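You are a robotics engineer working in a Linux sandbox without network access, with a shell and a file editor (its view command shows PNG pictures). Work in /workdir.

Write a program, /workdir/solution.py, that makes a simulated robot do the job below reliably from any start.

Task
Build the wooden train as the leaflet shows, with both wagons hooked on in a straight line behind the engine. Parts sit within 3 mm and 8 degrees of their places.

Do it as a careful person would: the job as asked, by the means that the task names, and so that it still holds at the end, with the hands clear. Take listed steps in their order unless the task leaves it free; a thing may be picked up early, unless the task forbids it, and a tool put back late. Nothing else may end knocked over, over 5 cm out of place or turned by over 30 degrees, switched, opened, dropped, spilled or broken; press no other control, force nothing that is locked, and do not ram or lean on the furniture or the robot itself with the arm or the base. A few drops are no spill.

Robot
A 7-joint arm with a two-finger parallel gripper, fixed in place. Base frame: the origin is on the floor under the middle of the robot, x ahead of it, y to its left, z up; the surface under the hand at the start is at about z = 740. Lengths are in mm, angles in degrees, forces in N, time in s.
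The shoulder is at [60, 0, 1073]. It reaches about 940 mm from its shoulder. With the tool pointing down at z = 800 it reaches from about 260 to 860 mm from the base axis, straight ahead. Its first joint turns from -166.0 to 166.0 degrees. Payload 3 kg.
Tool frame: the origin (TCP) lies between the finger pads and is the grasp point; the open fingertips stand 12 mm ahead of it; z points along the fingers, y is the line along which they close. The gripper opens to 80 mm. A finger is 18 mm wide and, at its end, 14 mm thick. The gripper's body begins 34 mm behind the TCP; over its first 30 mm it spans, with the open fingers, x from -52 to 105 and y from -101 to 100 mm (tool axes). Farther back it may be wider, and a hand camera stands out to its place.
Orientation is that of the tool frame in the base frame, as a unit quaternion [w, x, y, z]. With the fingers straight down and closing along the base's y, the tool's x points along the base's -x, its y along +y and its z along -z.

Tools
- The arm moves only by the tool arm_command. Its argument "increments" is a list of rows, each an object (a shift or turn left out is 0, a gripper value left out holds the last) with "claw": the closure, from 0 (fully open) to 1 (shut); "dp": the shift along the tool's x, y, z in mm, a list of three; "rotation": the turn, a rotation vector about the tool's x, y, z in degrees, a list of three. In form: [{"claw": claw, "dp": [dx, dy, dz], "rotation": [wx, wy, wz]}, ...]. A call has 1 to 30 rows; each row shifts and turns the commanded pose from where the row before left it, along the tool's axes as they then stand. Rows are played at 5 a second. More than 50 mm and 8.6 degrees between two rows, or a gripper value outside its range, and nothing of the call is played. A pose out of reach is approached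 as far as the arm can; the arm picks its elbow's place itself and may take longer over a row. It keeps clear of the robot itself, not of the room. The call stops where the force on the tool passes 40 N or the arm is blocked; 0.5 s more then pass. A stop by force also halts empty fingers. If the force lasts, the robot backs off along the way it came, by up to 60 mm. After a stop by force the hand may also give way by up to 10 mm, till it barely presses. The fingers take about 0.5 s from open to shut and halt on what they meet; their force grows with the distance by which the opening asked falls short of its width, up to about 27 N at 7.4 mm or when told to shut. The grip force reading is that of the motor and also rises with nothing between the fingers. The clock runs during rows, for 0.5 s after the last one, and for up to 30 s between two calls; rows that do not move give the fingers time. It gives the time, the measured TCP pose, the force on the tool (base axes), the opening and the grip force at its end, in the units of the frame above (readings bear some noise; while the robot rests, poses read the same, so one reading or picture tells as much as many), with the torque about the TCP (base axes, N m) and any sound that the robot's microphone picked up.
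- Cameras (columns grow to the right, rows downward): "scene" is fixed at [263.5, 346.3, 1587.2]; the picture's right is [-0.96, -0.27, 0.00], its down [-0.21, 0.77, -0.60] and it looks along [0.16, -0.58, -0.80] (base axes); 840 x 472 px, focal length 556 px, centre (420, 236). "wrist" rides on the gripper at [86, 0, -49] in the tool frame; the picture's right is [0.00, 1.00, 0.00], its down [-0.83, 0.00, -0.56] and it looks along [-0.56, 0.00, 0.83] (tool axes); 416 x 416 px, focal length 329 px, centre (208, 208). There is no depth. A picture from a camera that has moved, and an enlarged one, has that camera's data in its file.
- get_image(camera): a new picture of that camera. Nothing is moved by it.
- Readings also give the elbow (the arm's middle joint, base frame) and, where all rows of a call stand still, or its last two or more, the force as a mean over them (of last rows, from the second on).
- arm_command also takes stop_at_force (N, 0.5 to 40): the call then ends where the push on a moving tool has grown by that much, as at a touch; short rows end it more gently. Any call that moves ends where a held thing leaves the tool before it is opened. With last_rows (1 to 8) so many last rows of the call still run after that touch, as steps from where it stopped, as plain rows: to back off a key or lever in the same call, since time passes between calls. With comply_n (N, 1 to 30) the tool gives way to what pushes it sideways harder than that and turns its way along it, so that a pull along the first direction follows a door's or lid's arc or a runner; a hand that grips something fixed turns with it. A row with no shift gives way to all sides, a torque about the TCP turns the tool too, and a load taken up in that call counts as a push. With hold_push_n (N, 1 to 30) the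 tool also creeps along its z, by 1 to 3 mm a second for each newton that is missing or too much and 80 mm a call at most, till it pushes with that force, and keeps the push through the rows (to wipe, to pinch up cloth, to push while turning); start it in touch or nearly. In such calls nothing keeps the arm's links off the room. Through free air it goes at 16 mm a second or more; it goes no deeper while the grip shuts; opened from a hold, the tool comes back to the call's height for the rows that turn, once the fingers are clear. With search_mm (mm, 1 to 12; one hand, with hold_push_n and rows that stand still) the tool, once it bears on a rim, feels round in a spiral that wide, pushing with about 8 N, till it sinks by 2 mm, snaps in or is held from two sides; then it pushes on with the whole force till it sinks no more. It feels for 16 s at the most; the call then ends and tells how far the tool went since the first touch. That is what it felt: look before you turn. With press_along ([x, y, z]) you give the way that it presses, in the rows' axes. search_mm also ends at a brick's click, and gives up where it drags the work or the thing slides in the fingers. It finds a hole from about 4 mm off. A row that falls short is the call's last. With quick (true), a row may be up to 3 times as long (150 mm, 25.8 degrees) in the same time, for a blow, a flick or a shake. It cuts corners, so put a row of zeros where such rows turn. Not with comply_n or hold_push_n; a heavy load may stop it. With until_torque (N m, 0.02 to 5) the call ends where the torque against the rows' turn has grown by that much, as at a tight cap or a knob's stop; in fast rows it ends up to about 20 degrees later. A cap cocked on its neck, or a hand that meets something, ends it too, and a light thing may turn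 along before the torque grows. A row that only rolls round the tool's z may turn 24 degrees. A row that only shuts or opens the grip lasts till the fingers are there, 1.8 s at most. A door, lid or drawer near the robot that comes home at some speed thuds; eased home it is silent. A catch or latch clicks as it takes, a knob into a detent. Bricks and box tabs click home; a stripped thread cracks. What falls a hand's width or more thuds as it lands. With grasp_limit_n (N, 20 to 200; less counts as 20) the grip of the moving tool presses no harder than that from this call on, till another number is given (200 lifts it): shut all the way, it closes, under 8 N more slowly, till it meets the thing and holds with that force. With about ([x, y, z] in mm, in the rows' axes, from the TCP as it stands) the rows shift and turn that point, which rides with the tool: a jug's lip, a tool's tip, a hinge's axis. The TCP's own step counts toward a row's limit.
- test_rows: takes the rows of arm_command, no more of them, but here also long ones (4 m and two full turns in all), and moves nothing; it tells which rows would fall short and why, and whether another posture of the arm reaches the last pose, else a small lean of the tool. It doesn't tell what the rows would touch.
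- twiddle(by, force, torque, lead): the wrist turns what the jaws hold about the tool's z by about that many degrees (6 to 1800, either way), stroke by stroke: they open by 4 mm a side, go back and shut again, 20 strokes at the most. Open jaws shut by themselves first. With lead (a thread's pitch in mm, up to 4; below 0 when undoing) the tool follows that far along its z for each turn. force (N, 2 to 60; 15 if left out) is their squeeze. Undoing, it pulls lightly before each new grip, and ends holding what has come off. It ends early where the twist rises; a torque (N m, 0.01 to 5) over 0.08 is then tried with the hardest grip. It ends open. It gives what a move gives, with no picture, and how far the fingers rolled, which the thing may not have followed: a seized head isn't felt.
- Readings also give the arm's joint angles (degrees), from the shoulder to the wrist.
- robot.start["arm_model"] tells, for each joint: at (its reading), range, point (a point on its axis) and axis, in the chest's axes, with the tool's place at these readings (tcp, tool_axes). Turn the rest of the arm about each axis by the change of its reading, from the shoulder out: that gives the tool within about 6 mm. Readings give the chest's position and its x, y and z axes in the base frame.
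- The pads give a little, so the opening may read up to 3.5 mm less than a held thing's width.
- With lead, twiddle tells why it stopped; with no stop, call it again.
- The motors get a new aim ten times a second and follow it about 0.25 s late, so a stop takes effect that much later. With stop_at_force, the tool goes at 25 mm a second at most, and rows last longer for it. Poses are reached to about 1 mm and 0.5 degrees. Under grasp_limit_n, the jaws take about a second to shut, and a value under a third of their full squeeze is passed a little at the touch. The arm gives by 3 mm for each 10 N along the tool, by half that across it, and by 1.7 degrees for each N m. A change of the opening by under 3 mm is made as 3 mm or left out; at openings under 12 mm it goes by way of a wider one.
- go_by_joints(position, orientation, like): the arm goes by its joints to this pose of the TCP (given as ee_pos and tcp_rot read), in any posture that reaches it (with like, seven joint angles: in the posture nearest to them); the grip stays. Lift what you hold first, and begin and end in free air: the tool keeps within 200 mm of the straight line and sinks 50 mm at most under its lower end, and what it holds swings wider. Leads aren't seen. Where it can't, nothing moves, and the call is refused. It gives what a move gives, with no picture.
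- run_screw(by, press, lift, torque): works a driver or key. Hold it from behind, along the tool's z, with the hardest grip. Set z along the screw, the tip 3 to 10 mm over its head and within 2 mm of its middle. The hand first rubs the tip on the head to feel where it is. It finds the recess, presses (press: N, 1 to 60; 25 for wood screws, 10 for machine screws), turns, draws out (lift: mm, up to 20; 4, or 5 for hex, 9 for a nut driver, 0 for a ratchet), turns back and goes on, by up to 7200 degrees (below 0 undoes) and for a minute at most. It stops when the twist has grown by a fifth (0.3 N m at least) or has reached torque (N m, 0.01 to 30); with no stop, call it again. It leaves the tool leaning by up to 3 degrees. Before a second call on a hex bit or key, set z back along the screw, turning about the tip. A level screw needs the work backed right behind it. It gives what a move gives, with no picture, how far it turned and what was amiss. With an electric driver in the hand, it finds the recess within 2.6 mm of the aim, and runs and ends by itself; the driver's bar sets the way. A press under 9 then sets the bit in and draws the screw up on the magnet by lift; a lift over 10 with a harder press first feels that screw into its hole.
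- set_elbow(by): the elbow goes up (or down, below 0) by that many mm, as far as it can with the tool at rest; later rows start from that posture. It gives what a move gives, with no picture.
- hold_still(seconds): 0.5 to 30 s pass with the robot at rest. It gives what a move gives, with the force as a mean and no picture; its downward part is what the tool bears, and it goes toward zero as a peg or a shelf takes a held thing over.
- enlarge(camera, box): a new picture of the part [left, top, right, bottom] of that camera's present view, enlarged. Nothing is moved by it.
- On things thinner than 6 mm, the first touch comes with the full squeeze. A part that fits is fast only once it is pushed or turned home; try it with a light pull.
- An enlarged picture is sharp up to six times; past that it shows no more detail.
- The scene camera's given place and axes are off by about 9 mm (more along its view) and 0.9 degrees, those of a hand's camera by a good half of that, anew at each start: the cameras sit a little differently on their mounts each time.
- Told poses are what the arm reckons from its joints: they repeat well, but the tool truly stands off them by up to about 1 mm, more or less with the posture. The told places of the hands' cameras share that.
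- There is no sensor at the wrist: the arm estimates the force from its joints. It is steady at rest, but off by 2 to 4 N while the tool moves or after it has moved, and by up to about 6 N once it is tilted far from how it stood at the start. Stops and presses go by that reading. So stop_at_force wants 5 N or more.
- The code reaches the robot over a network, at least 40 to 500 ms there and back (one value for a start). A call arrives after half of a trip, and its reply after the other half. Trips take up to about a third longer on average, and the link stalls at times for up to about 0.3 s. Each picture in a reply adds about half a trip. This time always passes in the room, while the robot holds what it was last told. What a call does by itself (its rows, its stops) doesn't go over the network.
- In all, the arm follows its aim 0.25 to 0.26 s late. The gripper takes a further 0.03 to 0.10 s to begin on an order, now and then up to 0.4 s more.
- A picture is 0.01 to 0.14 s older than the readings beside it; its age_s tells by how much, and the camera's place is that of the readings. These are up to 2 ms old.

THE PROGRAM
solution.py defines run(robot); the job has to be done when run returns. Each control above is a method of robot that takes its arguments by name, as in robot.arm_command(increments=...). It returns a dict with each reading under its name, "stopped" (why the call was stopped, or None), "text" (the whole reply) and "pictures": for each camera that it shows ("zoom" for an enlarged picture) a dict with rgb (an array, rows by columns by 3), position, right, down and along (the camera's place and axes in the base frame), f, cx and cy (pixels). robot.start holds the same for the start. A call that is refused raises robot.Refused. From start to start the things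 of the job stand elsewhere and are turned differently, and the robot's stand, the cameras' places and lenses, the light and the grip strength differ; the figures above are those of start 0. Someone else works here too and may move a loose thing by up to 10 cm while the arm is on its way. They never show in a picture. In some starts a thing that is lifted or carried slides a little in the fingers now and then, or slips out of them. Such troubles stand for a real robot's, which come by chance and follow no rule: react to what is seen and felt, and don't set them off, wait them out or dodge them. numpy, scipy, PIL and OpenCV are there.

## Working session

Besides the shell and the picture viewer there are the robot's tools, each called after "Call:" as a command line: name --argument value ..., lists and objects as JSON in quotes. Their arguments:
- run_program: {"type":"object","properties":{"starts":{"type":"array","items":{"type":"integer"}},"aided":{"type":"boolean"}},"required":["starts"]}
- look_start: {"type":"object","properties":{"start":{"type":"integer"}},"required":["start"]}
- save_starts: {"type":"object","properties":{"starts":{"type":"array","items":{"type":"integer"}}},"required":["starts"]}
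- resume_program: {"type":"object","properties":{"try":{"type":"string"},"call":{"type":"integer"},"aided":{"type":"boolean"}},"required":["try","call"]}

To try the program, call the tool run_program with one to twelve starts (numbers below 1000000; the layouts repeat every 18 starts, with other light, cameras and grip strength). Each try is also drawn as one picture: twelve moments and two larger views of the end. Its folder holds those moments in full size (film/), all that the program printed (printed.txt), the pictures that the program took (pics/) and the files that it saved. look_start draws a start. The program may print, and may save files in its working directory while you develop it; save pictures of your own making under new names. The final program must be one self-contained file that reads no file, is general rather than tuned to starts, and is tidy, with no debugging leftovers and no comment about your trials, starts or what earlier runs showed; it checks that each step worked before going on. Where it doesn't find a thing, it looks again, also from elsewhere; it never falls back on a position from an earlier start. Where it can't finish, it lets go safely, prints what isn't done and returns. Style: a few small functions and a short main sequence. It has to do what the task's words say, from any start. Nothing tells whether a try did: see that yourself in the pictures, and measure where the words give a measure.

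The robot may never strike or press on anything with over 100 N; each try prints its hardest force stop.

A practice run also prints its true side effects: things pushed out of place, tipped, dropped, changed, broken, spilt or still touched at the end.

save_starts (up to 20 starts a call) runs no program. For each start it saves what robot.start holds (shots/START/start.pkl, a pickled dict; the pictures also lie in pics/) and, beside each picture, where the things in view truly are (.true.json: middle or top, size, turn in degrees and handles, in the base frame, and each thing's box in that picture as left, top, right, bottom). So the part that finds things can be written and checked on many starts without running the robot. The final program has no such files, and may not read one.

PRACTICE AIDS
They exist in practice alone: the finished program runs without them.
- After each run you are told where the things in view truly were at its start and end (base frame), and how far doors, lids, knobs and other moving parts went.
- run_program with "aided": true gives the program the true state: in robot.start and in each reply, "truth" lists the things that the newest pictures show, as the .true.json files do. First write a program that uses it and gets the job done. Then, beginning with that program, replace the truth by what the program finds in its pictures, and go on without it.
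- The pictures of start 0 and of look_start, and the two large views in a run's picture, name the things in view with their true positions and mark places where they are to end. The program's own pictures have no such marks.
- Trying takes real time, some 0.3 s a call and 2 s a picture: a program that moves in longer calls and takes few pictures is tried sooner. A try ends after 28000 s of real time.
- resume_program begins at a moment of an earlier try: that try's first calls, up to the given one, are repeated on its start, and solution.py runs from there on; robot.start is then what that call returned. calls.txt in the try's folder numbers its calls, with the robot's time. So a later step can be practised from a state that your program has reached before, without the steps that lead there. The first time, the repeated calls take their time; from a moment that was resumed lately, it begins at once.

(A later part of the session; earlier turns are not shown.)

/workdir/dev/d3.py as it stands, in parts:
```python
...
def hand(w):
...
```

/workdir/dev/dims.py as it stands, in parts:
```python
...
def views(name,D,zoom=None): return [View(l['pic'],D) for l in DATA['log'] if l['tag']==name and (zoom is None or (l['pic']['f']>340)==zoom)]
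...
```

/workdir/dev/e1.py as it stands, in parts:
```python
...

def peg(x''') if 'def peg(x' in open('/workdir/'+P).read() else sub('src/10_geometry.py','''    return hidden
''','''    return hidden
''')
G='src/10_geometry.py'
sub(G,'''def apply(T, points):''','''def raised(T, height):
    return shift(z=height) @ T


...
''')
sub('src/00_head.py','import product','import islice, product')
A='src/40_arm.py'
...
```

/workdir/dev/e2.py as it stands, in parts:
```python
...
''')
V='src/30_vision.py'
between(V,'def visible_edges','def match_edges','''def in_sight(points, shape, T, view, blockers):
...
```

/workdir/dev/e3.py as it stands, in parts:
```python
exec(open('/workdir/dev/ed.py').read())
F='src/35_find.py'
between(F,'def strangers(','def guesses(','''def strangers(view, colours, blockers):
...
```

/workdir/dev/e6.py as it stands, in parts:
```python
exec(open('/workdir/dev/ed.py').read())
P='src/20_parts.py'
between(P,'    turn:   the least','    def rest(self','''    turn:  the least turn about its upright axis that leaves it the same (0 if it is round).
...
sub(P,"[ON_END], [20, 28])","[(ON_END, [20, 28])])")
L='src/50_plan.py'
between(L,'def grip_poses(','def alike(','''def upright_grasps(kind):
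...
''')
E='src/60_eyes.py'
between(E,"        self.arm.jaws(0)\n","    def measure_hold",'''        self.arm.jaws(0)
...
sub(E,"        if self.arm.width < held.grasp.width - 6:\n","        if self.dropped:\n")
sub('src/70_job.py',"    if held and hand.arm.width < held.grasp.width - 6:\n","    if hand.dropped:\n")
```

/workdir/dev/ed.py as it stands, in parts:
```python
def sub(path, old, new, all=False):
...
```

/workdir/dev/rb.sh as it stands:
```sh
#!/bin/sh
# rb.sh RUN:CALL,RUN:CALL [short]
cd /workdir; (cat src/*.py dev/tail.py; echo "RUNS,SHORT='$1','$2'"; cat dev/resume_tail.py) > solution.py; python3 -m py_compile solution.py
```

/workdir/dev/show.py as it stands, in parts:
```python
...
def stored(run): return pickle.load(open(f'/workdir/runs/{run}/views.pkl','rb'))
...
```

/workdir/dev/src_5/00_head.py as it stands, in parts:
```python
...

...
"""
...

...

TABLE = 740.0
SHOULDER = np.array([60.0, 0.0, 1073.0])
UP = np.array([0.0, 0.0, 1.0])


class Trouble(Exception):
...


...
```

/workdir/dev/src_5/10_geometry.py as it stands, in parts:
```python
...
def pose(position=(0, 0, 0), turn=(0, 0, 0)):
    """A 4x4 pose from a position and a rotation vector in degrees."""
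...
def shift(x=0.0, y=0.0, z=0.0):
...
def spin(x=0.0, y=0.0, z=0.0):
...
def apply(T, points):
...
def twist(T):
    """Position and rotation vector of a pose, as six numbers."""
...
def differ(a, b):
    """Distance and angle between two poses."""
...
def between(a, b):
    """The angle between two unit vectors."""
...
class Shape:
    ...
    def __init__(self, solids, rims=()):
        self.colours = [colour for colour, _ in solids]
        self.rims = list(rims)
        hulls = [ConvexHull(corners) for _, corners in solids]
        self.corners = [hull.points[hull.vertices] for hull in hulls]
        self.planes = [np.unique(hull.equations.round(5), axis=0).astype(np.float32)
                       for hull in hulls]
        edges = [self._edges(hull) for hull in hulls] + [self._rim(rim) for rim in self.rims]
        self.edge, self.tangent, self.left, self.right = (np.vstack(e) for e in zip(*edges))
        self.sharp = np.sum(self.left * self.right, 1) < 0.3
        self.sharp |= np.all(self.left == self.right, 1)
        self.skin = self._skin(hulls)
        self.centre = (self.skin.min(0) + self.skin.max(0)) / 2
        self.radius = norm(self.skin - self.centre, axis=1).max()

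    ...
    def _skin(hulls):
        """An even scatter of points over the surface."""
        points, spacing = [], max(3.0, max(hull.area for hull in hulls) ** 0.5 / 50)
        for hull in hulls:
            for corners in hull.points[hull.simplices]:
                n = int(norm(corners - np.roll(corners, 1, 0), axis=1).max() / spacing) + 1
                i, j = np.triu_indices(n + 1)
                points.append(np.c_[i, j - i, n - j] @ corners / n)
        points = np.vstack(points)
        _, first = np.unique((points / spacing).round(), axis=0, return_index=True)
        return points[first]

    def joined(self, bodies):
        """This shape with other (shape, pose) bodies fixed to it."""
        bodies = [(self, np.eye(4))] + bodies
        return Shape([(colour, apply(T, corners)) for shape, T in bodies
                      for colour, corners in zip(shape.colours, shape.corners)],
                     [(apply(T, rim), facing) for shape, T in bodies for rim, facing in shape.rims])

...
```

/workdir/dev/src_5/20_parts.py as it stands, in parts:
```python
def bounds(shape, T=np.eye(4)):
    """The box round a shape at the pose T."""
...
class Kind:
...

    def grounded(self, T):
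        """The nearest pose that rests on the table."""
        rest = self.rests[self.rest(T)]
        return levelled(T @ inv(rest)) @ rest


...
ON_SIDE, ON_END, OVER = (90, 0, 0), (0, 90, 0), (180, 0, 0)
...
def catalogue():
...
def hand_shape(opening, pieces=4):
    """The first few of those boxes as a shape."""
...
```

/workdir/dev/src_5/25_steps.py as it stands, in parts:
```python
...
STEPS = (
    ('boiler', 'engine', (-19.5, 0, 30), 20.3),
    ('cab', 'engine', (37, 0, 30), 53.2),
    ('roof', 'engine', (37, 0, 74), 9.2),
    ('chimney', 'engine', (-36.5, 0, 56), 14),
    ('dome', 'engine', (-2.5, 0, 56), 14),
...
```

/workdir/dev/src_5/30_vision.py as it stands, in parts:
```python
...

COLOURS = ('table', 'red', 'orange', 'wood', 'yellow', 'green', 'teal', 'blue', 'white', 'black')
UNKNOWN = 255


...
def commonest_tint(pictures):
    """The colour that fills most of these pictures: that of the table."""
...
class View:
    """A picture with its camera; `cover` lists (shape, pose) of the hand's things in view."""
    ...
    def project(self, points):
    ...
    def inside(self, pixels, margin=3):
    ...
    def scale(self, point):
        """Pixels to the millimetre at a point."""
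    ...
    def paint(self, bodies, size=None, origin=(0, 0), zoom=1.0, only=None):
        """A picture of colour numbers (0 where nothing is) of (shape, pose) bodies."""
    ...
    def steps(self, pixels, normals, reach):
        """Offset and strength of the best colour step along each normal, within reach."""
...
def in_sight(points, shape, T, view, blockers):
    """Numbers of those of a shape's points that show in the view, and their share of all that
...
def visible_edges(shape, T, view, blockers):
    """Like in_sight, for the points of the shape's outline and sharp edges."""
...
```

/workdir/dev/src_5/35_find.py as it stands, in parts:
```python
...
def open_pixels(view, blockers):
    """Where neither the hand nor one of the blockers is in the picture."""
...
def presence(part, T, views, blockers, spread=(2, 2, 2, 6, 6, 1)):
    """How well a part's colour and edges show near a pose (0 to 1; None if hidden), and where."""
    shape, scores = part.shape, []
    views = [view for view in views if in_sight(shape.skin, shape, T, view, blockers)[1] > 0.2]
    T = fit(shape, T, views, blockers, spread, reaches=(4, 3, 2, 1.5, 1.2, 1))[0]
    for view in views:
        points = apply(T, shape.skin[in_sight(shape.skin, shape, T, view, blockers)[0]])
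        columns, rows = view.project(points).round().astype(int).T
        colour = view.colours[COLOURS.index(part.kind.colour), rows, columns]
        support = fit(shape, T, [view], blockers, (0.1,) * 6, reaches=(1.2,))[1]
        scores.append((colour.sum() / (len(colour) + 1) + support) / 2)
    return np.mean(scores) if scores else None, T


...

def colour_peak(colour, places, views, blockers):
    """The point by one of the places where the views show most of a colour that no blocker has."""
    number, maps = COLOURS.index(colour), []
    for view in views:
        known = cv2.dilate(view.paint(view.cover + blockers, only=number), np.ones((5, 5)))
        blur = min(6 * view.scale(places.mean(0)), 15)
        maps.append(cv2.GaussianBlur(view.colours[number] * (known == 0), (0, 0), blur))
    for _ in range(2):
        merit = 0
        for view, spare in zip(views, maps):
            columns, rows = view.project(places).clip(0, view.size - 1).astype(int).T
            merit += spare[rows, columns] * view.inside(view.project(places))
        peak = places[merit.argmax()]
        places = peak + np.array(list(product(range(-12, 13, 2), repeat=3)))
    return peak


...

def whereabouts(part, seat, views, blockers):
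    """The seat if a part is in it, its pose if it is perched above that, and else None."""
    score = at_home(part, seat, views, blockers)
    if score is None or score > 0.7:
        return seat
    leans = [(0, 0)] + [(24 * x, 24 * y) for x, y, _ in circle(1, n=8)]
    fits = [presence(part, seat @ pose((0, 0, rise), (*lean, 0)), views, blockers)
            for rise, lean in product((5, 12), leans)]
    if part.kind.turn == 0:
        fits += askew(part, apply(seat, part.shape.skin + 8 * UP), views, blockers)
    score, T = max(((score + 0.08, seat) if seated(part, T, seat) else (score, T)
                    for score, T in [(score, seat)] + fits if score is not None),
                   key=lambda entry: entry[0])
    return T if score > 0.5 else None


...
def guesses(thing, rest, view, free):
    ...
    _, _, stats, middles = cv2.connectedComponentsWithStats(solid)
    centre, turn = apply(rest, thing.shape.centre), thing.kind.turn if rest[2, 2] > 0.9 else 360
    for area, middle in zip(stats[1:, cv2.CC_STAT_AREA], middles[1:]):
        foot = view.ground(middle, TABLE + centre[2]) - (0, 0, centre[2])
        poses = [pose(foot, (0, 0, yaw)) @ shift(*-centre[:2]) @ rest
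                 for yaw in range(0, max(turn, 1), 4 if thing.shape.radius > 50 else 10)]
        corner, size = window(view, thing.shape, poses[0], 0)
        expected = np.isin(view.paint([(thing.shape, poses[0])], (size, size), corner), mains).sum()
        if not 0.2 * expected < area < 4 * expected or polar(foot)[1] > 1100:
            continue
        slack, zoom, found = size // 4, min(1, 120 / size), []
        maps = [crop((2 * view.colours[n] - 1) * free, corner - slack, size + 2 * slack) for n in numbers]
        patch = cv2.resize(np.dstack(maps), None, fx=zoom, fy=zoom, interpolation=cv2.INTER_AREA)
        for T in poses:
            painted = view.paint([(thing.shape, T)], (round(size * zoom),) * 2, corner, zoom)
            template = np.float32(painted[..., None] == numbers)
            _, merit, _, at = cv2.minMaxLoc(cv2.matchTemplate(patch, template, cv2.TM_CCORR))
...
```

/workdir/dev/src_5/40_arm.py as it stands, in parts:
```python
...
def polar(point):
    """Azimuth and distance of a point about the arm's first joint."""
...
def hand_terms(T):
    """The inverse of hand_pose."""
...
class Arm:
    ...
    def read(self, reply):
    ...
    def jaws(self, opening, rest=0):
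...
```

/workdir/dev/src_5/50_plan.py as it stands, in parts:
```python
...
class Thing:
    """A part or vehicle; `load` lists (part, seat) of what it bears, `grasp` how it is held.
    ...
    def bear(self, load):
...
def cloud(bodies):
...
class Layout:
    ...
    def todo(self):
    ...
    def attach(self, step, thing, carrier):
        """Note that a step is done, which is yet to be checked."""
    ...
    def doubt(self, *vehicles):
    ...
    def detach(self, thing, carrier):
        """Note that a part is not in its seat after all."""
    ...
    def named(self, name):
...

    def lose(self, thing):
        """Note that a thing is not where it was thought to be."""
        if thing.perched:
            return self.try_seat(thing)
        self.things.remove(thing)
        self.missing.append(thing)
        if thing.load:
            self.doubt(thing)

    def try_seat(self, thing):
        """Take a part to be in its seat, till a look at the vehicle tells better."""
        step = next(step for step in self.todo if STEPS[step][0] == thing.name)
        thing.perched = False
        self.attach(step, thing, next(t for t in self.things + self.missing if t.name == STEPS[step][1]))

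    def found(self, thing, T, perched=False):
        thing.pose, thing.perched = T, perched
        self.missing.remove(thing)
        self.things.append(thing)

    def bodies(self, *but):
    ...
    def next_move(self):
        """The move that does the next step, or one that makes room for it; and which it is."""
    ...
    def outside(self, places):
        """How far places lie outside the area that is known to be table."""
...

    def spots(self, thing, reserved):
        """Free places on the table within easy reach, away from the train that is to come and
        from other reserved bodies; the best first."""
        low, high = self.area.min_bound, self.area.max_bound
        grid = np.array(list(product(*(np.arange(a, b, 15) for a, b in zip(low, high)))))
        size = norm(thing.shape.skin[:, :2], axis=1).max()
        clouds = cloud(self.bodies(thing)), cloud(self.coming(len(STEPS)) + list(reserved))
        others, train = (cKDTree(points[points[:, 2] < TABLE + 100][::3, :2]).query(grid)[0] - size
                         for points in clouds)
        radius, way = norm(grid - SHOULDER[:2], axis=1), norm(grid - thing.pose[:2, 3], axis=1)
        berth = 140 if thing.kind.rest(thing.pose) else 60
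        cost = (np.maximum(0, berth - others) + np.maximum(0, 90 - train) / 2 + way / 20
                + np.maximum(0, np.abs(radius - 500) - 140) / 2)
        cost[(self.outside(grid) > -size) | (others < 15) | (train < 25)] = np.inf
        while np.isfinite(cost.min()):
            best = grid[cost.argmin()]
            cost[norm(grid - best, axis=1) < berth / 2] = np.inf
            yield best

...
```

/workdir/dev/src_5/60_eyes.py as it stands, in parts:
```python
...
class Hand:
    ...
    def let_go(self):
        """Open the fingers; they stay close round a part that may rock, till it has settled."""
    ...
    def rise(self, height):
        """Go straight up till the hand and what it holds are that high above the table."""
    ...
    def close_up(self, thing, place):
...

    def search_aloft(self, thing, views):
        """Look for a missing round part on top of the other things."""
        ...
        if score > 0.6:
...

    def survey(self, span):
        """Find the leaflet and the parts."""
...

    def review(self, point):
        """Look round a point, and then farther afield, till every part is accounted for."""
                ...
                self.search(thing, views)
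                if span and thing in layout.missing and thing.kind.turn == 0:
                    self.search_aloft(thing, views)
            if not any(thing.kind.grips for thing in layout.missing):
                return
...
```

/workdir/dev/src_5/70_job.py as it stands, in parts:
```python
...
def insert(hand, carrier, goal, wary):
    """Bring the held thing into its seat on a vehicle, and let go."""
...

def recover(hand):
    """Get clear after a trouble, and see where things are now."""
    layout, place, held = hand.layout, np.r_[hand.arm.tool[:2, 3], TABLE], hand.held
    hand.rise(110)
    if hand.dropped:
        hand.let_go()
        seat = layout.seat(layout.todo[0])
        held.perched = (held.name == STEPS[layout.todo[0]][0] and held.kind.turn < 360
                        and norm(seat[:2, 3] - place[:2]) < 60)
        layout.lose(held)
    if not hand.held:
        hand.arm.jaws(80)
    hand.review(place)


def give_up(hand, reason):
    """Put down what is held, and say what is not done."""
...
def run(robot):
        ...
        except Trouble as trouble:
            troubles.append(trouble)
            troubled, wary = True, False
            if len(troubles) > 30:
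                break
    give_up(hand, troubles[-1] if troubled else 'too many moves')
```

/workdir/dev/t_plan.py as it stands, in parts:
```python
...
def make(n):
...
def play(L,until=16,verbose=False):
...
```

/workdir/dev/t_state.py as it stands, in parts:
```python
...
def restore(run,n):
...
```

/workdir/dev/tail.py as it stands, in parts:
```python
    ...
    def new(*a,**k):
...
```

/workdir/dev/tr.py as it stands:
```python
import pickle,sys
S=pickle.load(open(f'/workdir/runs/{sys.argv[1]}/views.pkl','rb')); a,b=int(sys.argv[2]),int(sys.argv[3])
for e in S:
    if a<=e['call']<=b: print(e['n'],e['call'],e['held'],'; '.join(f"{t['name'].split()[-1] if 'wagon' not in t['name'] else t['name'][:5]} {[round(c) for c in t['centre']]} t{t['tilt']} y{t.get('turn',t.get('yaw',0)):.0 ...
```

```bash
cd /workdir; python3 - <<'E'
exec(open('/workdir/dev/ed.py').read())
sub('src/00_head.py','''UP = np.array([0.0, 0.0, 1.0])
''','''UP = np.array([0.0, 0.0, 1.0])
COLOURS = ('table', 'red', 'orange', 'wood', 'yellow', 'green', 'teal', 'blue', 'white', 'black')
''')
sub('src/30_vision.py','''COLOURS = ('table', 'red', 'orange', 'wood', 'yellow', 'green', 'teal', 'blue', 'white', 'black')
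UNKNOWN = 255
''','''UNKNOWN = 255  # the colour number of a hole
''')
sub('src/10_geometry.py','''        self.skin = self._skin(hulls)
''','''        self.skin, solid = self._skin(hulls)
        self.paint = np.array([COLOURS.index(colour) for colour in self.colours])[solid]
''')
between('src/10_geometry.py','''        """An even scatter of points over the surface."""''','''    def joined''','''        """An even scatter of points over the surface, and the solids that they lie on."""
        points, solids, spacing = [], [], max(3.0, max(hull.area for hull in hulls) ** 0.5 / 50)
        for solid, hull in enumerate(hulls):
            for corners in hull.points[hull.simplices]:
                n = int(norm(corners - np.roll(corners, 1, 0), axis=1).max() / spacing) + 1
                i, j = np.triu_indices(n + 1)
                points.append(np.c_[i, j - i, n - j] @ corners / n)
                solids += [solid] * len(i)
        points = np.vstack(points)
        _, first = np.unique((points / spacing).round(), axis=0, return_index=True)
        return points[first], np.array(solids)[first]

''')
sub('src/35_find.py','''        points = apply(T, shape.skin[in_sight(shape.skin, shape, T, view, blockers)[0]])
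        columns, rows = view.project(points).round().astype(int).T
        colour = view.colours[COLOURS.index(part.kind.colour), rows, columns]
''','''        shown = in_sight(shape.skin, shape, T, view, blockers)[0]
        columns, rows = view.project(apply(T, shape.skin[shown])).round().astype(int).T
        colour = view.colours[shape.paint[shown], rows, columns]
''')
between('src/35_find.py','def colour_peak','def whereabouts','''def unexplained(view, number, blockers):
    """How well each pixel matches a colour, where neither the hand nor a blocker has it."""
    known = cv2.dilate(view.paint(view.cover + blockers, only=number), np.ones((5, 5)))
    return view.colours[number] * (known == 0)


def colour_peak(colour, places, views, blockers):
    """The point by one of the places where the views show most of an unexplained colour."""
    maps = [cv2.GaussianBlur(unexplained(view, COLOURS.index(colour), blockers), (0, 0),
                             min(6 * view.scale(places.mean(0)), 15)) for view in views]
    for _ in range(2):
        merit = 0
        for view, spare in zip(views, maps):
            columns, rows = view.project(places).clip(0, view.size - 1).astype(int).T
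            merit += spare[rows, columns] * view.inside(view.project(places))
        peak = places[merit.argmax()]
        places = peak + np.array(list(product(range(-12, 13, 2), repeat=3)))
    return peak


def tumbled(shape, place, views, blockers, count=500):
    """Rough poses near a place that put a shape's colours on those of the views, the best first.

    They come from many random poses, each of which climbs by ever smaller random steps.
    """
    random = np.random.default_rng(0)
    sample = random.choice(len(shape.skin), 200)
    points = (shape.skin[sample] - shape.centre).astype(np.float32)
    numbers, layers = np.unique(shape.paint[sample], return_inverse=True)
    maps = []
    for view in views:
        own = np.stack([unexplained(view, number, blockers) for number in numbers])
        vague = np.maximum(own.max(0) / 2, 0.3 * ~open_pixels(view, blockers))
        maps.append(np.stack([cv2.GaussianBlur(np.float32(layer), (0, 0), 2 * view.scale(place))
                              for layer in np.maximum(own, vague)]))

    def merits(middles, turns):
        spots = points @ np.float32(turns.transpose(0, 2, 1)) + np.float32(middles[:, None])
        total = -np.maximum(0, TABLE - spots[..., 2].min(1)) / 20
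        for view, spare in zip(views, maps):
            columns, rows = view.project(spots).clip(0, view.size - 1).astype(int).T
            total += spare[layers[:, None], rows, columns].mean(0)
        return total

    middles = place + random.normal(0, shape.radius / 5, (count, 3))
    turns = Rotation.from_quat(random.normal(size=(count, 4))).as_matrix()
    best = merits(middles, turns)
    for size in np.geomspace(0.4, 0.02, 120):
        there = middles + random.normal(0, size * shape.radius / 3, (count, 3))
        turned = Rotation.from_rotvec(random.normal(0, size, (count, 3))).as_matrix() @ turns
        merit = merits(there, turned)
        up = merit > best
        best[up], middles[up], turns[up] = merit[up], there[up], turned[up]
    given = []
    for i in np.argsort(-best):
        T = pose(middles[i], Rotation.from_matrix(turns[i]).as_rotvec(degrees=True))
        if all(max(differ(T, other)) > 15 for other in given):
            given.append(T)
            yield T @ shift(*-shape.centre)


def askew(part, places, views, blockers):
    """Scores and poses of a part that lies anyhow by one of the places."""
    shape, peak = part.shape, colour_peak(part.kind.colour, places, views, blockers)
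    if part.kind.turn:
        starts = islice(tumbled(shape, peak, views, blockers), 12)
    else:
        body = shape.skin[shape.paint == COLOURS.index(part.kind.colour)]
        middle = (body.min(0) + body.max(0)) / 2
        starts = [pose(peak, (0, 0, azimuth)) @ spin(y=tilt) @ shift(*-middle)
                  for tilt, azimuth in product((25, 60, 90, 120, 155), range(0, 360, 45))]
    for start in starts:
        score, T = presence(part, start, views, blockers, (2, 2, 2, 8, 8, 8))
        if not part.kind.turn:
            azimuth = np.degrees(np.arctan2(T[1, 2], T[0, 2]))
            T = pose(T[:3, 3], (0, 0, azimuth)) @ spin(y=between(T[:3, 2], UP))
        if score is not None:
            yield score, T


''')
E
cat > dev/t_ask.py <<'E'
__name__='x'; exec(open('/workdir/dev/t_state.py').read())
import json,time
from PIL import Image
def show(views,shape,T,out):
    W=Image.new('RGB',(416*len(views),416))
    for i,v in enumerate(views):
        im=v.image.clip(0,255).astype(np.uint8).copy()
        ch,_=visible_edges(shape,T,v,[])
        for x,y in v.project(apply(T,shape.edge[ch])).round().astype(int): im[y,x]=(0,255,0)
        W.paste(Image.fromarray(im),(416*i,0))
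    return W
def pic(run,n):
    d=json.load(open(f'/workdir/runs/{run}/pics/{n:03d}_wrist.json')); d['rgb']=np.asarray(Image.open(f'/workdir/runs/{run}/pics/{n:03d}_wrist.png'))[...,:3]; return d
e=stored('068_start89')[0]; mount=e['mount']
def mk(p,D,tint):
    v=View(p,D,tint=tint); v.tool=v.told@inv(mount); v.cover=[(hand_shape(80),v.tool)]; return v
K=catalogue(); outs=[]
tint=commonest_tint([pic('068_start83',n) for n in (2,5,7,9,12,14,16)])
D=pose((0.91,-8.26,-6.97),(-0.76,-0.32,-0.24))
for ns in ((267,269,271),(262,265)):
    vs=[mk(pic('068_start83',n),D,tint) for n in ns]
    bl=[(K['milk wagon'].shape,pose((478,-575,740),(0,0,-85)))]; t=Thing('goods wagon',K['goods wagon']); t0=time.time()
    fits=list(askew(t,cloud(bl)+11*UP,vs,bl)); print(time.time()-t0,[(round(s,2),twist(T).round().tolist()) for s,T in fits[:12]])
    outs.append(show(vs,t.shape,max(fits,key=lambda f:f[0])[1],0))
S=stored('068_start89'); L=restore('068_start89',64); eng=L.named('engine')[0]
vs=[mk(pic('068_start89',n),S[63]['D'],S[63]['tint']) for n in (180,184,186)]
part,seat=eng.load[2]; eng.bear(eng.load[:2]); bl=L.bodies(); t0=time.time()
fits=list(askew(part,apply(eng.pose@seat,part.shape.skin+8*UP),vs,bl)); print(time.time()-t0,[(round(s,2),twist(T).round().tolist()) for s,T in fits[:12]])
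outs.append(show(vs,part.shape,max(fits,key=lambda f:f[0])[1],0))
W=Image.new('RGB',(416*3,416*3))
for i,o in enumerate(outs): W.paste(o,(0,416*i))
W.save('/workdir/dev/a.png')
E
timeout 300 python3 dev/t_ask.py; python3 dev/tr.py 068_start89 156 156 roof
```

```text
3.465186595916748 [(np.float64(0.69), [556.0, -612.0, 775.0, -62.0, -58.0, 72.0]), (np.float64(0.78), [555.0, -612.0, 775.0, 58.0, -62.0, -78.0]), (np.float64(0.48), [557.0, -609.0, 782.0, -62.0, -74.0, 67.0]), (np.float64(0.45), [560.0, -611.0, 780.0, 73.0, -75.0, -70.0]), (np.float64(0.48), [516.0, -610.0, 788.0, 90.0, 86.0, 52.0]), (np.float64(0.45), [516.0, -610.0, 783.0, 80.0, 76.0, 62.0]), (np.float64(0.39), [552.0, -606.0, 793.0, 92.0, -70.0, -71.0]), (np.float64(0.37), [552.0, -609.0, 771.0, -42.0, -47.0, 80.0]), (np.float64(0.37), [558.0, -615.0, 790.0, 91.0, -91.0, -59.0]), (np.float64(0.38), [516.0, -611.0, 782.0, -77.0, 74.0, -62.0]), (np.float64(0.39), [547.0, -604.0, 783.0, 73.0, -47.0, -79.0]), (np.float64(0.38), [510.0, -614.0, 791.0, 88.0, 87.0, 72.0])]
2.414315938949585 [(np.float64(0.81), [555.0, -611.0, 775.0, 58.0, -63.0, -78.0]), (np.float64(0.57), [557.0, -607.0, 778.0, -61.0, -67.0, 70.0]), (np.float64(0.42), [560.0, -607.0, 782.0, 78.0, -74.0, -69.0]), (np.float64(0.44), [554.0, -606.0, 774.0, -49.0, -55.0, 78.0]), (np.float64(0.44), [557.0, -608.0, 782.0, -72.0, -53.0, 80.0]), (np.float64(0.44), [555.0, -603.0, 793.0, -68.0, -83.0, 62.0]), (np.float64(0.39), [513.0, -608.0, 790.0, 96.0, 90.0, 49.0]), (np.float64(0.47), [553.0, -602.0, 789.0, 78.0, -53.0, -82.0]), (np.float64(0.38), [558.0, -601.0, 795.0, 96.0, -60.0, -76.0]), (np.float64(0.34), [513.0, -609.0, 785.0, -74.0, 69.0, -66.0]), (np.float64(0.31), [553.0, -612.0, 807.0, 124.0, -65.0, -78.0]), (np.float64(0.3), [550.0, -594.0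, 823.0, 133.0, -34.0, -98.0])]
2.3478705883026123 [(np.float64(0.56), [544.0, 376.0, 814.0, -35.0, 32.0, -62.0]), (np.float64(0.54), [542.0, 376.0, 817.0, 49.0, 42.0, 103.0]), (np.float64(0.51), [540.0, 373.0, 819.0, 56.0, 35.0, 117.0]), (np.float64(0.57), [551.0, 377.0, 825.0, 110.0, -84.0, -52.0]), (np.float64(0.53), [554.0, 378.0, 824.0, -82.0, -112.0, 48.0]), (np.float64(0.56), [542.0, 376.0, 816.0, -24.0, 15.0, -48.0]), (np.float64(0.56), [542.0, 374.0, 816.0, 53.0, 30.0, 97.0]), (np.float64(0.52), [544.0, 375.0, 817.0, -70.0, -10.0, -161.0]), (np.float64(0.58), [545.0, 372.0, 819.0, 72.0, -4.0, 79.0]), (np.float64(0.55), [544.0, 378.0, 816.0, -39.0, 9.0, -52.0]), (np.float64(0.56), [544.0, 373.0, 819.0, -34.0, 30.0, -74.0]), (np.float64(0.51), [545.0, 373.0, 815.0, -54.0, 7.0, -125.0])]
64 156 None roof [541,375,825] t25 y-40
```

View /workdir/dev/a.png

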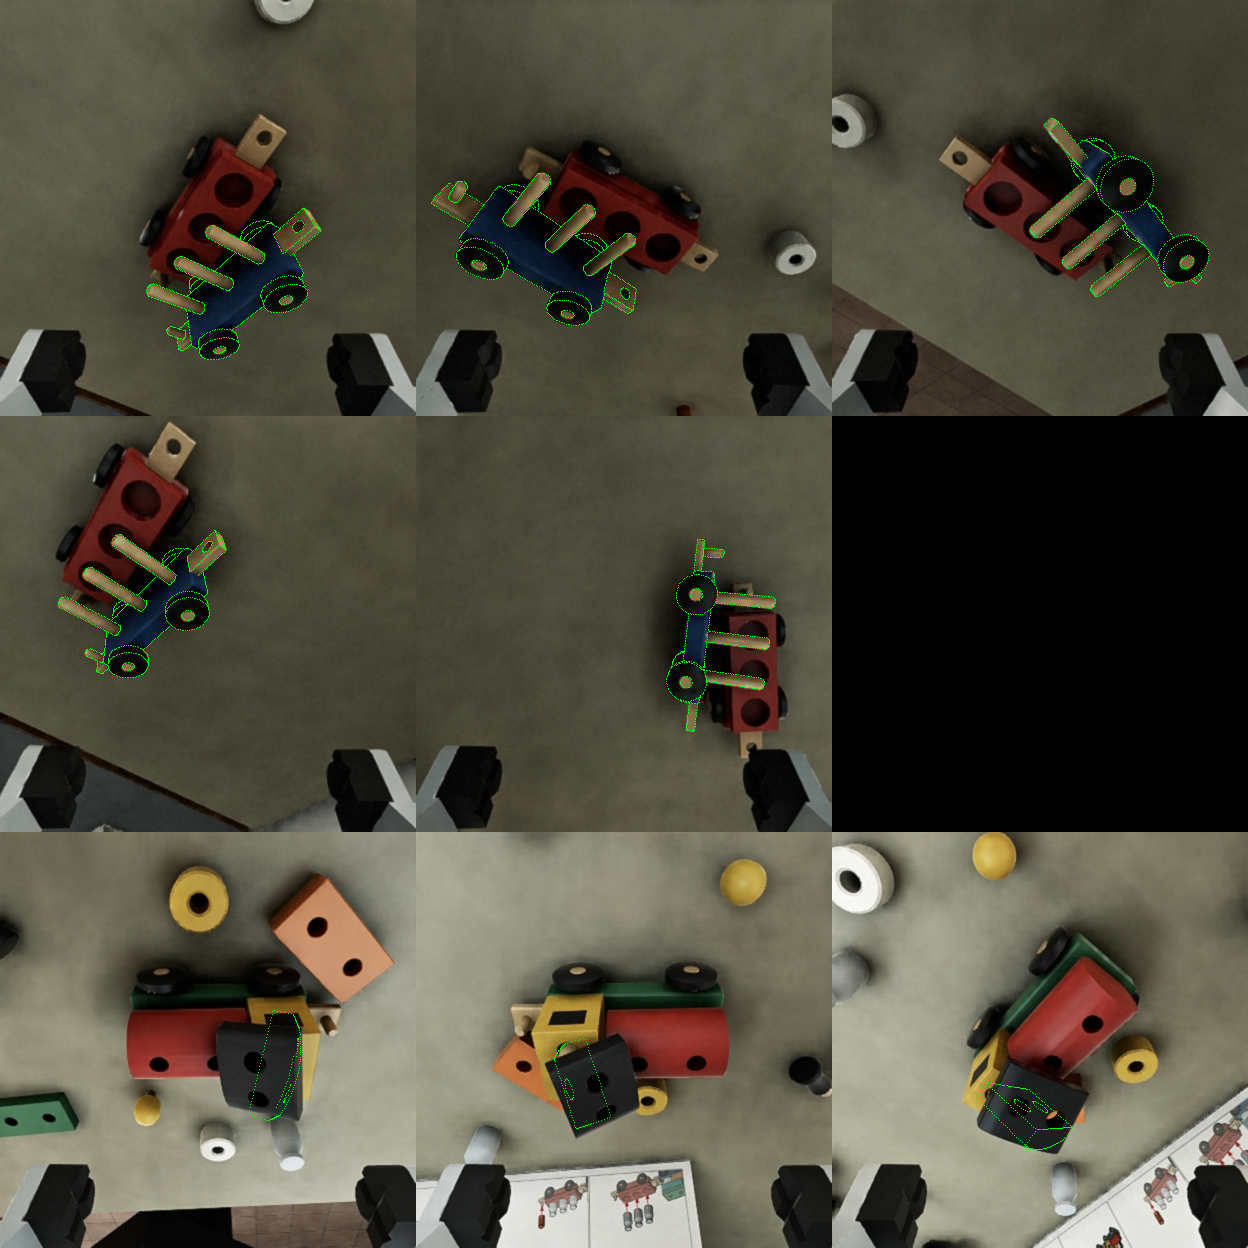

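```bash
cd /workdir; python3 - <<'E'
exec(open('/workdir/dev/ed.py').read())
sub('src/35_find.py','''            columns, rows = view.project(spots).clip(0, view.size - 1).astype(int).T
            total += spare[layers[:, None], rows, columns].mean(0)
''','''            pixels = view.project(spots)
            columns, rows = pixels.clip(0, view.size - 1).astype(int).T
            spread = (pixels - pixels.mean(1, keepdims=True)) / view.scale(place) / shape.radius
            area = np.sqrt(np.linalg.det(spread.transpose(0, 2, 1) @ spread)) / len(points)
            total += 5 * area * (2 * spare[layers[:, None], rows, columns].mean(0) - 1)
''')
E
sed -i 's/round(s,2),twist(T).round().tolist()) for s,T in fits\[:12\]/round(float(s),2),twist(T).round().astype(int).tolist()) for s,T in fits[:6]/' dev/t_ask.py; timeout 300 python3 dev/t_ask.py
```

```text
4.421491622924805 [(0.78, [555, -612, 775, 58, -62, -78]), (0.66, [557, -612, 775, -62, -58, 72]), (0.45, [552, -609, 784, 74, -66, -72]), (0.44, [557, -611, 782, -62, -74, 65]), (0.44, [516, -611, 788, 89, 86, 51]), (0.42, [559, -613, 783, 78, -82, -66])]
3.043673276901245 [(0.82, [555, -611, 774, 58, -62, -78]), (0.64, [557, -609, 777, -62, -62, 72]), (0.47, [555, -604, 790, -65, -79, 62]), (0.46, [562, -609, 782, 75, -74, -68]), (0.39, [558, -605, 787, -66, -53, 83]), (0.46, [547, -611, 771, 45, -53, -87])]
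3.580885887145996 [(0.9, [543, 373, 818, -13, -22, -40]), (0.69, [540, 377, 826, 154, -57, 32]), (0.89, [543, 373, 818, -28, 17, 136]), (0.64, [543, 373, 818, -17, 16, 143]), (0.62, [542, 378, 827, 59, 153, -22]), (0.67, [543, 373, 817, -8, -27, -43])]
```

View /workdir/dev/a.png

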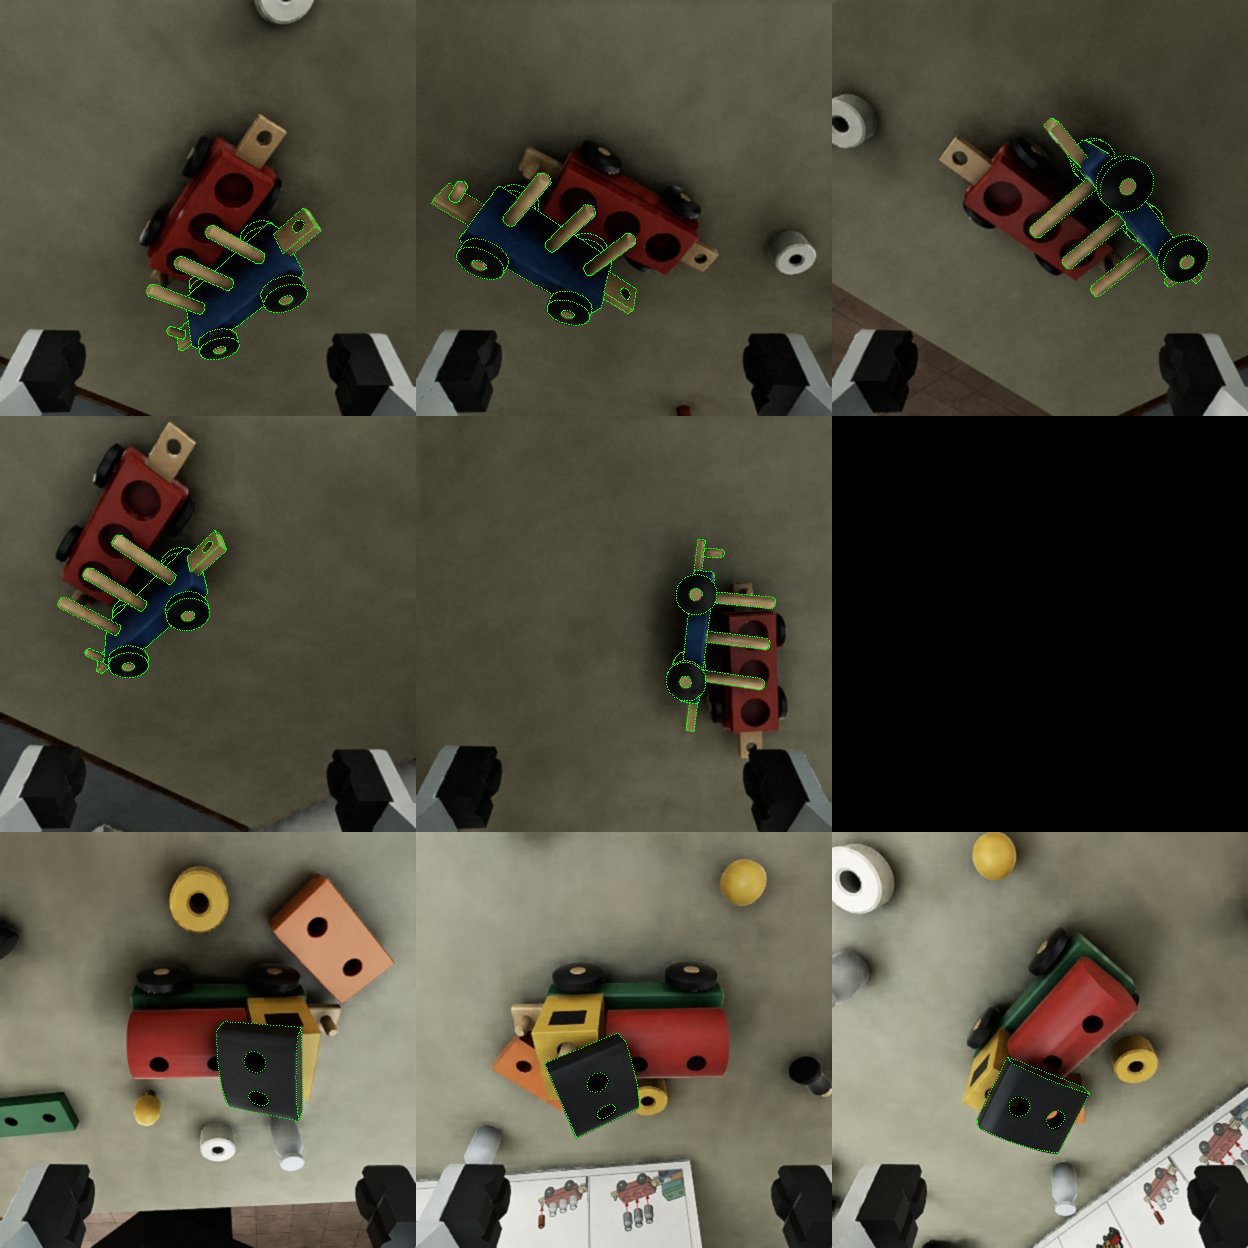

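```bash
cd /workdir; python3 - <<'E'
exec(open('/workdir/dev/ed.py').read())
sub('src/20_parts.py','''    def grounded(self, T):''','''    def righted(self, T):
        """The pose with its top upward, if the part is the same both ways up."""
        corners = np.vstack(self.shape.corners)
        flip = pose((0, 0, corners[:, 2].max()), OVER)
        same = cKDTree(corners).query(apply(flip, corners))[0].max() < 0.5
        return T @ flip if same and T[2, 2] < 0 else T

    def grounded(self, T):''')
sub('src/35_find.py','''        if score is not None:
            yield score, T
''','''        if score is not None:
            yield score, part.kind.righted(T)
''')
sub('src/35_find.py','''    if part.kind.turn == 0:
        fits += askew(''','''    if part.kind.turn == 0 or score < 0.55:
        fits += askew(''')
sub('src/35_find.py','polar(foot)[1] > 1100','polar(foot)[1] > 940')
between('src/50_plan.py','    def lose(self, thing):','    def found(','''    def lose(self, thing):
        """Note that a thing is not where it was thought to be.

        A part that was perched over its seat is taken to have slid in, till a look tells better.
        """
        step = next((step for step in self.todo if STEPS[step][0] == thing.name), None)
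        perched, thing.perched = thing.perched and thing.kind.turn < 360, False
        if perched:
            carrier = next(t for t in self.things + self.missing if t.name == STEPS[step][1])
            if norm(apply(carrier.pose, STEPS[step][2])[:2] - thing.pose[:2, 3]) < 60:
                return self.attach(step, thing, carrier)
        self.things.remove(thing)
        self.missing.append(thing)
        if thing.load:
            self.doubt(thing)

''')
between('src/70_job.py','def recover(hand):','    if not hand.held:\n        hand.arm.jaws(80)','''def recover(hand):
    """Get clear after a trouble, and see where things are now."""
    tool, held = hand.arm.tool, hand.held
    hand.rise(110)
    if hand.dropped:
        held.pose, held.perched = tool @ hand.hold, True
        hand.let_go()
        hand.layout.lose(held)
''')
sub('src/70_job.py','hand.review(place)','hand.review(np.r_[tool[:2, 3], TABLE])')
between('src/60_eyes.py','    def search_aloft','    def survey','''    def search_anyhow(self, thing, views):
        """Look for a missing part that lies on other things, or in an unusual way."""
        layout, blockers = self.layout, self.layout.bodies()
        places = np.vstack([cloud([t.body for t in layout.things if not t.grasp]) + 11 * UP,
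                            np.insert(layout.grid(-60), 2, TABLE + 20, 1)])
        peak = colour_peak(thing.kind.colour, places, views, blockers)
        near = np.vstack([places[norm(places - peak, axis=1) < 40], peak])
        fits = askew(thing, near, self.close_up(thing, peak), blockers)
        score, T = max(fits, key=lambda entry: entry[0], default=(0, None))
        if score > 0.62:
            layout.found(thing, T, perched=True)

''')
sub('src/60_eyes.py','''                if span and thing in layout.missing and thing.kind.turn == 0:
                    self.search_aloft(thing, views)
''','''            for thing in [t for t in layout.missing if span and t.kind.grips and not t.load]:
                self.search_anyhow(thing, views)
''')
sub('src/50_plan.py','''    def spots(self, thing, reserved):''','''    def grid(self, margin):
        """Places all over the known table, that far within its bounds."""
        ranges = [np.arange(low, high, 15) for low, high in
                  zip(self.area.min_bound + min(margin, 0), self.area.max_bound - min(margin, 0))]
        places = np.array(list(product(*ranges)))
        return places[self.outside(places) < -margin]

    def spots(self, thing, reserved):''')
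sub('src/50_plan.py','''        low, high = self.area.min_bound, self.area.max_bound
        grid = np.array(list(product(*(np.arange(a, b, 15) for a, b in zip(low, high)))))
        size = norm(thing.shape.skin[:, :2], axis=1).max()
''','''        size = norm(thing.shape.skin[:, :2], axis=1).max()
        grid = self.grid(size)
''')
sub('src/50_plan.py','cost[(self.outside(grid) > -size) | (others < 15) | (train < 25)] = np.inf','cost[(others < 15) | (train < 25)] = np.inf')
sub('src/70_job.py','''            troubles.append(trouble)
            troubled, wary = True, False
            if len(troubles) > 30:
                break
    give_up(hand, troubles[-1] if troubled else 'too many moves')''','''            troubles.append((str(trouble), len(layout.placed)))
            troubled, wary = True, False
            if len(troubles) > 30 or troubles.count(troubles[-1]) > 5:
                break
    give_up(hand, troubles[-1][0] if troubled else 'too many moves')''')
E
cat dev/resume_tail.py; sed -n 1,40p dev/t_plan.py; grep -E 'locate|MOVE' runs/068_start83/log.txt | head -60 | grep MOVE | cut -c1-120; grep surveyed runs/068_start83/log.txt;  grep parking runs/068_start83/log.txt | head
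```

```text
# ======== resume: restore the state of RUN at CALL
_init=Hand.__init__
def _restored(h,robot):
    def when(r,c): return float(next(l for l in open(f'/workdir/runs/{r}/calls.txt') if l.split()[0]==str(c)).split()[1])
    RUN,CALL=min(((x.split(':')[0],int(x.split(':')[1])) for x in RUNS.split(',')),key=lambda x:abs(when(*x)-robot.start['t']))
    S=_pk.load(open(f'/workdir/runs/{RUN}/views.pkl','rb')); e=[x for x in S if x['call']<=CALL][-1]
    h.arm,h.layout=Arm(robot),Layout(); _H[0]=h; L=h.layout; K=L.kinds; L.missing=[]
    h.sample=dict(S[0]['cam'],rgb=cv2.imdecode(S[0]['rgb'],1)); h.mount,h.correction,h.tint=e['mount'],e['D'],e['tint']
    h.held,h.anchor,h.unsure=None,None,False; h.middle=np.mean([polar(np.array(s['cam']['position']))[0] for s in S[:10]])
    first=next(s for s in S if len(s['things'])>=16 or s is e)
    for name,T,load in e['things']:
        t=Thing(name,K[name],T); L.things.append(t)
        if load:
            t.bear([(Thing(p,K[p],T@s),s) for p,s in load])
            for p,s in t.load:
                i=next(i for i,st in enumerate(STEPS) if st[0]==p.name and norm(s[:3,3]-st[2])<1); L.placed[i]=p; p.loose=False
    L.missing=[Thing(n,K[n]) for n in e['missing']]
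    for i,nm in ((5,'goods wagon'),(11,'milk wagon')):
        if L.named(nm) and not L.named(STEPS[i][1])[0].loose and norm(L.seat(i)[:2,3]-L.named(nm)[0].pose[:2,3])<10: L.placed[i]=L.named(nm)[0]; L.named(nm)[0].loose=False
    L.fixtures.append((leaflet(5),e['fix'][-1]))
    L.area=ConvexHull(np.vstack([cloud([(K[a].shape,T) for a,T,_ in first['things']])[:,:2],apply(e['fix'][-1],[(0,-210,0),(0,210,0)])[:,:2]]))
    L.doubt(*L.named('engine')); h.arm.adrift=True; h.rise(110)
Hand.__init__=_restored
if SHORT: Layout.todo=property(lambda s:[i for i in range(5) if i not in s.placed])
exec(open('/workdir/dev/load.py').read())
LEAF=leaflet()
def make(n):
    L=Layout(); K=L.kinds
    F=pickle.load(open(f'dev/found{n}.pkl','rb'))
    truth=json.load(open(f'shots/{n}/pics/000_scene.true.json'))['things']
    L.things=[Thing(NAMES[t['name']],K[NAMES[t['name']]],true_pose(t)) for t in truth if t['name'] in NAMES]+[Thing('lamp',K['lamp'],F[-1]),Thing('spare plank',K['spare plank'],F[-11])]
    L.area=ConvexHull(np.vstack([cloud([t.body for t in L.things])[:,:2],apply(F[0],[(0,-210,0),(0,210,0)])[:,:2]]))
    L.fixtures.append((LEAF,F[0])); L.missing=[]
    return L
def lean(T): return np.degrees(np.arccos(np.clip(-T[2,2],-1,1)))
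def play(L,until=16,verbose=False):
    out=[]
    try:
      for it in range(30 if not verbose else 6):
        if not L.todo or L.todo[0]>=until: break
        m,final=L.next_move(); t=m.thing
        if not m.grasp: raise Trouble('no way '+t.name)
        pts=cloud(L.bodies(t)); A,B=raised(m.start@m.grasp.tool,45),raised(m.goal@m.grasp.tool,60); bx=np.vstack([m.grasp.boxes,bounds(t.shape,inv(m.grasp.tool))])
        for k,(p,q,b) in enumerate(((hand_pose(polar(A[:3,3])[0],500,950),raised(A,40),m.grasp.boxes),(A,B,bx))):
            try: route(p,q,pts,b)
            except NoWay: out.append(f'NOROUTE{k} {t.name}')
        a,b=lean(m.start@m.grasp.tool),lean(m.goal@m.grasp.tool)
        if not final: out.append(f'{"PARK" if m.grasp.width else "PUSH"} {t.name} {m.cost:.0f} t{a:.0f}/{b:.0f} r{t.kind.rest(m.goal)} l{180-lean(m.goal):.0f}')
        elif m.cost>35 or max(a,b)>1 or verbose: out.append(f'{t.name} {m.cost:.0f} t{a:.0f}/{b:.0f}')
        t.pose=t.kind.grounded(m.goal)
        if final:
            c=L.named(STEPS[L.todo[0]][1])[0]; L.attach(L.todo[0],t,c)
    except Trouble as e: out.append(f'TROUBLE {e}')
    return out
if __name__=='__main__':
  for n in map(int,sys.argv[1:]):
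    t0=time.time(); L=make(n); out=play(L)
    print(n,len(L.placed),' | '.join(out),f'{time.time()-t0:.0f}s',flush=True)
[37 t65] MOVE 0 boiler seat cost 5 grip [0.0, 0.0, 26.0] 44 p13 a0 from [-31.0, 405.0, 766.0, -70.0, 0.0, -0.0] to [-11.
[62 t134] MOVE 0 boiler seat cost 8 grip [0.0, 0.0, 26.0] 44 p13 a0 from [-31.0, 401.0, 766.0, 108.0, -0.0, 0.0] to [-11
[81 t171] MOVE 1 cab seat cost 6 grip [0.0, 0.0, 36.0] 50 p13 a0 from [5.0, 457.0, 776.0, -74.0, 0.0, -0.0] to [-17.0, 5
[100 t200] MOVE 2 roof seat cost 42 grip [0.0, 0.0, 16.0] 42 p13 a0 from [17.0, 306.0, 756.0, 121.0, 6.0, -10.0] to [-17
[120 t235] MOVE 3 chimney seat cost 31 grip [0.0, 0.0, 50.0] 24 p13 a0 from [-2.0, 260.0, 790.0, 4.0, -24.0, -2.0] to [-
[147 t282] MOVE 4 dome seat cost 38 grip [0.0, 0.0, 26.0] 22 p13 a0 from [8.0, 361.0, 766.0, 111.0, -0.0, 0.0] to [-13.0
[173 t330] MOVE 5 white ring PARK cost 26 grip [0.0, 0.0, 16.0] 34 p13 a0 from [-37.0, 596.0, 756.0, 112.0, -0.0, 0.0] t
[191 t361] MOVE 5 churn PARK cost 10 grip [0.0, 0.0, 27.0] 26 p13 a0 from [-30.0, 637.0, 767.0, 45.0, 0.0, 0.0] to [-25.
[210 t389] MOVE 5 goods wagon seat cost 28 grip [0.0, 0.0, 76.0] 10 p13 a0 from [-49.0, 826.0, 816.0, -3.0, 24.0, -1.0] 
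[37 t65] surveyed [('engine', 564, -117), ('goods wagon', 600, -625), ('milk wagon', 489, -582), ('plank', 309, -171), ('boiler', 405, -212), ('orange block', 713, -141), ('teal block', 424, -69), ('spare plank', 590, 74), ('cab', 515, 38), ('roof', 353, 87), ('white ring', 536, -359), ('yellow ring', 475, -247), ('churn', 611, -320), ('churn', 354, -374), ('churn', 416, -327), ('chimney', 320, -11), ('dome', 417, 52), ('lamp', 686, -321)]
[173 t330]   parking white ring 26 [426.1, -427.1, 740.0, 0.0, 0.0, 85.6]
[191 t361]   parking churn 10 [426.1, -172.1, 740.0, 0.0, 0.0, 19.8]
```

```bash
cd /workdir; cat > dev/t_x.py <<'E'
__name__='x'; exec(open('/workdir/dev/t_state.py').read())
def play2(L,until,n=8):
    for _ in range(n):
        if L.todo[0]>=until: break
        t0=time.time(); m,final=L.next_move(); t=m.thing
        if not m.grasp: print('no way',t.name); return
        print(t.name,'seat' if final else 'PARK' if m.grasp.width else 'DRAG',round(m.cost),m.grasp.tool[:3,3].round(),m.grasp.width,m.grasp.play,hand_terms(m.start@m.grasp.tool).round(),hand_terms(m.goal@m.grasp.tool).round(),f'{time.time()-t0:.0f}s',flush=True)
        t.pose=t.kind.grounded(m.goal); t.perched=False
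        if final: L.attach(L.todo[0],t,L.named(STEPS[L.todo[0]][1])[0])
if 'x' not in sys.argv:
  L=make(11); print(play(L,5))
  g,=L.named('goods wagon'); g.pose=pose((555,-612,775),(58,-62,-78)); g.perched=True
  L.named('milk wagon')[0].pose=pose((478,-575,740),(0,0,-85))
  play2(L,6)
  L=restore('068_start89',64); eng=L.named('engine')[0]
  for p,_ in eng.load[2:]: L.detach(p,eng)
  r,c=L.missing; L.found(r,pose((543,373,818),(-13,-22,-40)),True); L.found(c,pose((476,570,740),(0,0,-94))@c.kind.rests[1])
  play2(L,7,14)
E
timeout 550 python3 dev/t_x.py
```

```text
['roof 41 t12/12', 'chimney 31 t24/24', 'dome 37 t0/0']
white ring PARK 26 [ 0.  0. 16.] 34 13 [-37. 596. 756.  54.   0.   0.] [-47. 561. 756.   0.   0.  -0.] 2s
churn PARK 10 [ 0.  0. 27.] 26 13 [-30. 636. 767.  58.   0.   0.] [-25. 406. 767.  60.   0.   0.] 2s
goods wagon seat 94 [ 0.  8. 82.] 10 13 [-55. 736. 801.  52.  15.  19.] [-28. 587. 822.  31. -46. -27.] 1s
churn PARK 10 [ 0.  0. 27.] 26 13 [ 29. 765. 767.  31.   0.   0.] [ 20. 485. 767.  30.   0.   0.] 3s
orange block PARK 96 [ 0.  0. 17.] 72 13 [ 34. 661. 757. 143. -19.  15.] [ 49. 442. 757. 135. -17.  17.] 6s
roof seat 26 [ 0.  0. 14.] 54 13 [ 38. 610. 831. 101.   0. -25.] [ 36. 605. 828.  93.   0.   0.] 1s
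chimney PARK 587 [-5.  0. 41.] 24 13 [ 52. 672. 757. 214.  19.  13.] [ 78. 676. 757.  87.  -1. -23.] 9s
chimney PARK 47 [-5.  0. 42.] 24 13 [ 78. 676. 757.  86.  -3. -47.] [ 74. 677. 782. 120. -18.  31.] 1s
chimney seat 2 [ 0.  0. 37.] 24 13 [ 74. 675. 777.  -0.   0.  -0.] [ 43. 605. 833.  -4.  -0.   0.] 1s
dome seat 36 [ 0.  0. 26.] 22 13 [ 46. 519. 766.  -2.   0.  -0.] [ 40. 604. 822.  90.  -0.  -0.] 1s
goods wagon seat 68 [ 0.  0. 76.] 10 13 [  9. 871. 816. 162.  23.  -7.] [ 26. 623. 816. 149.  21. -12.] 2s
orange block seat 28 [ 0.  0. 25.] 40 13 [ 49. 442. 765.  45.   0.   0.] [ 27. 618. 795. 102.  -0.   0.] 2s
```

```bash
cd /workdir; cat > dev/fab83.py <<'E'
__name__='x'; exec(open('/workdir/dev/t_state.py').read())
from PIL import Image
def pic(run,n):
    d=json.load(open(f'/workdir/runs/{run}/pics/{n:03d}_wrist.json')); d['rgb']=np.asarray(Image.open(f'/workdir/runs/{run}/pics/{n:03d}_wrist.png'))[...,:3]; return d
ps=[pic('068_start83',n) for n in (2,5,7,9,12,14,16,19,21,23,26)]
L=make(11); all_=[(t.name,t.pose,[]) for t in L.things]; play(L,5)
L.named('white ring')[0].pose=pose((426.1,-427.1,740))
min(L.named('churn'),key=lambda t:norm(t.pose[:2,3]-(611,-320))).pose=pose((426.1,-172.1,740))
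base=dict(D=pose((0.91,-8.26,-6.97),(-0.76,-0.32,-0.24)),tint=commonest_tint(ps),mount=stored('068_start89')[0]['mount'],fix=[T for _,T in L.fixtures],missing=[])
S=[dict(base,call=i,things=all_,cam={k:v for k,v in p.items() if k!='rgb'},rgb=cv2.imencode('.png',p['rgb'])[1]) for i,p in enumerate(ps)]
S.append(dict(S[0],call=222,missing=['goods wagon'],things=[(t.name,t.pose,[(p.name,s) for p,s in t.load]) for t in L.things if t.name!='goods wagon']))
pickle.dump(S,open('/workdir/runs/068_start83/views.pkl','wb'))
E
timeout 300 python3 dev/fab83.py; sed -i 's/range(5) if i not in s.placed/range(int(SHORT)) if i not in s.placed/' dev/resume_tail.py; dev/rb.sh 068_start83:223,068_start89:129 7
```

```text
(no output)
```

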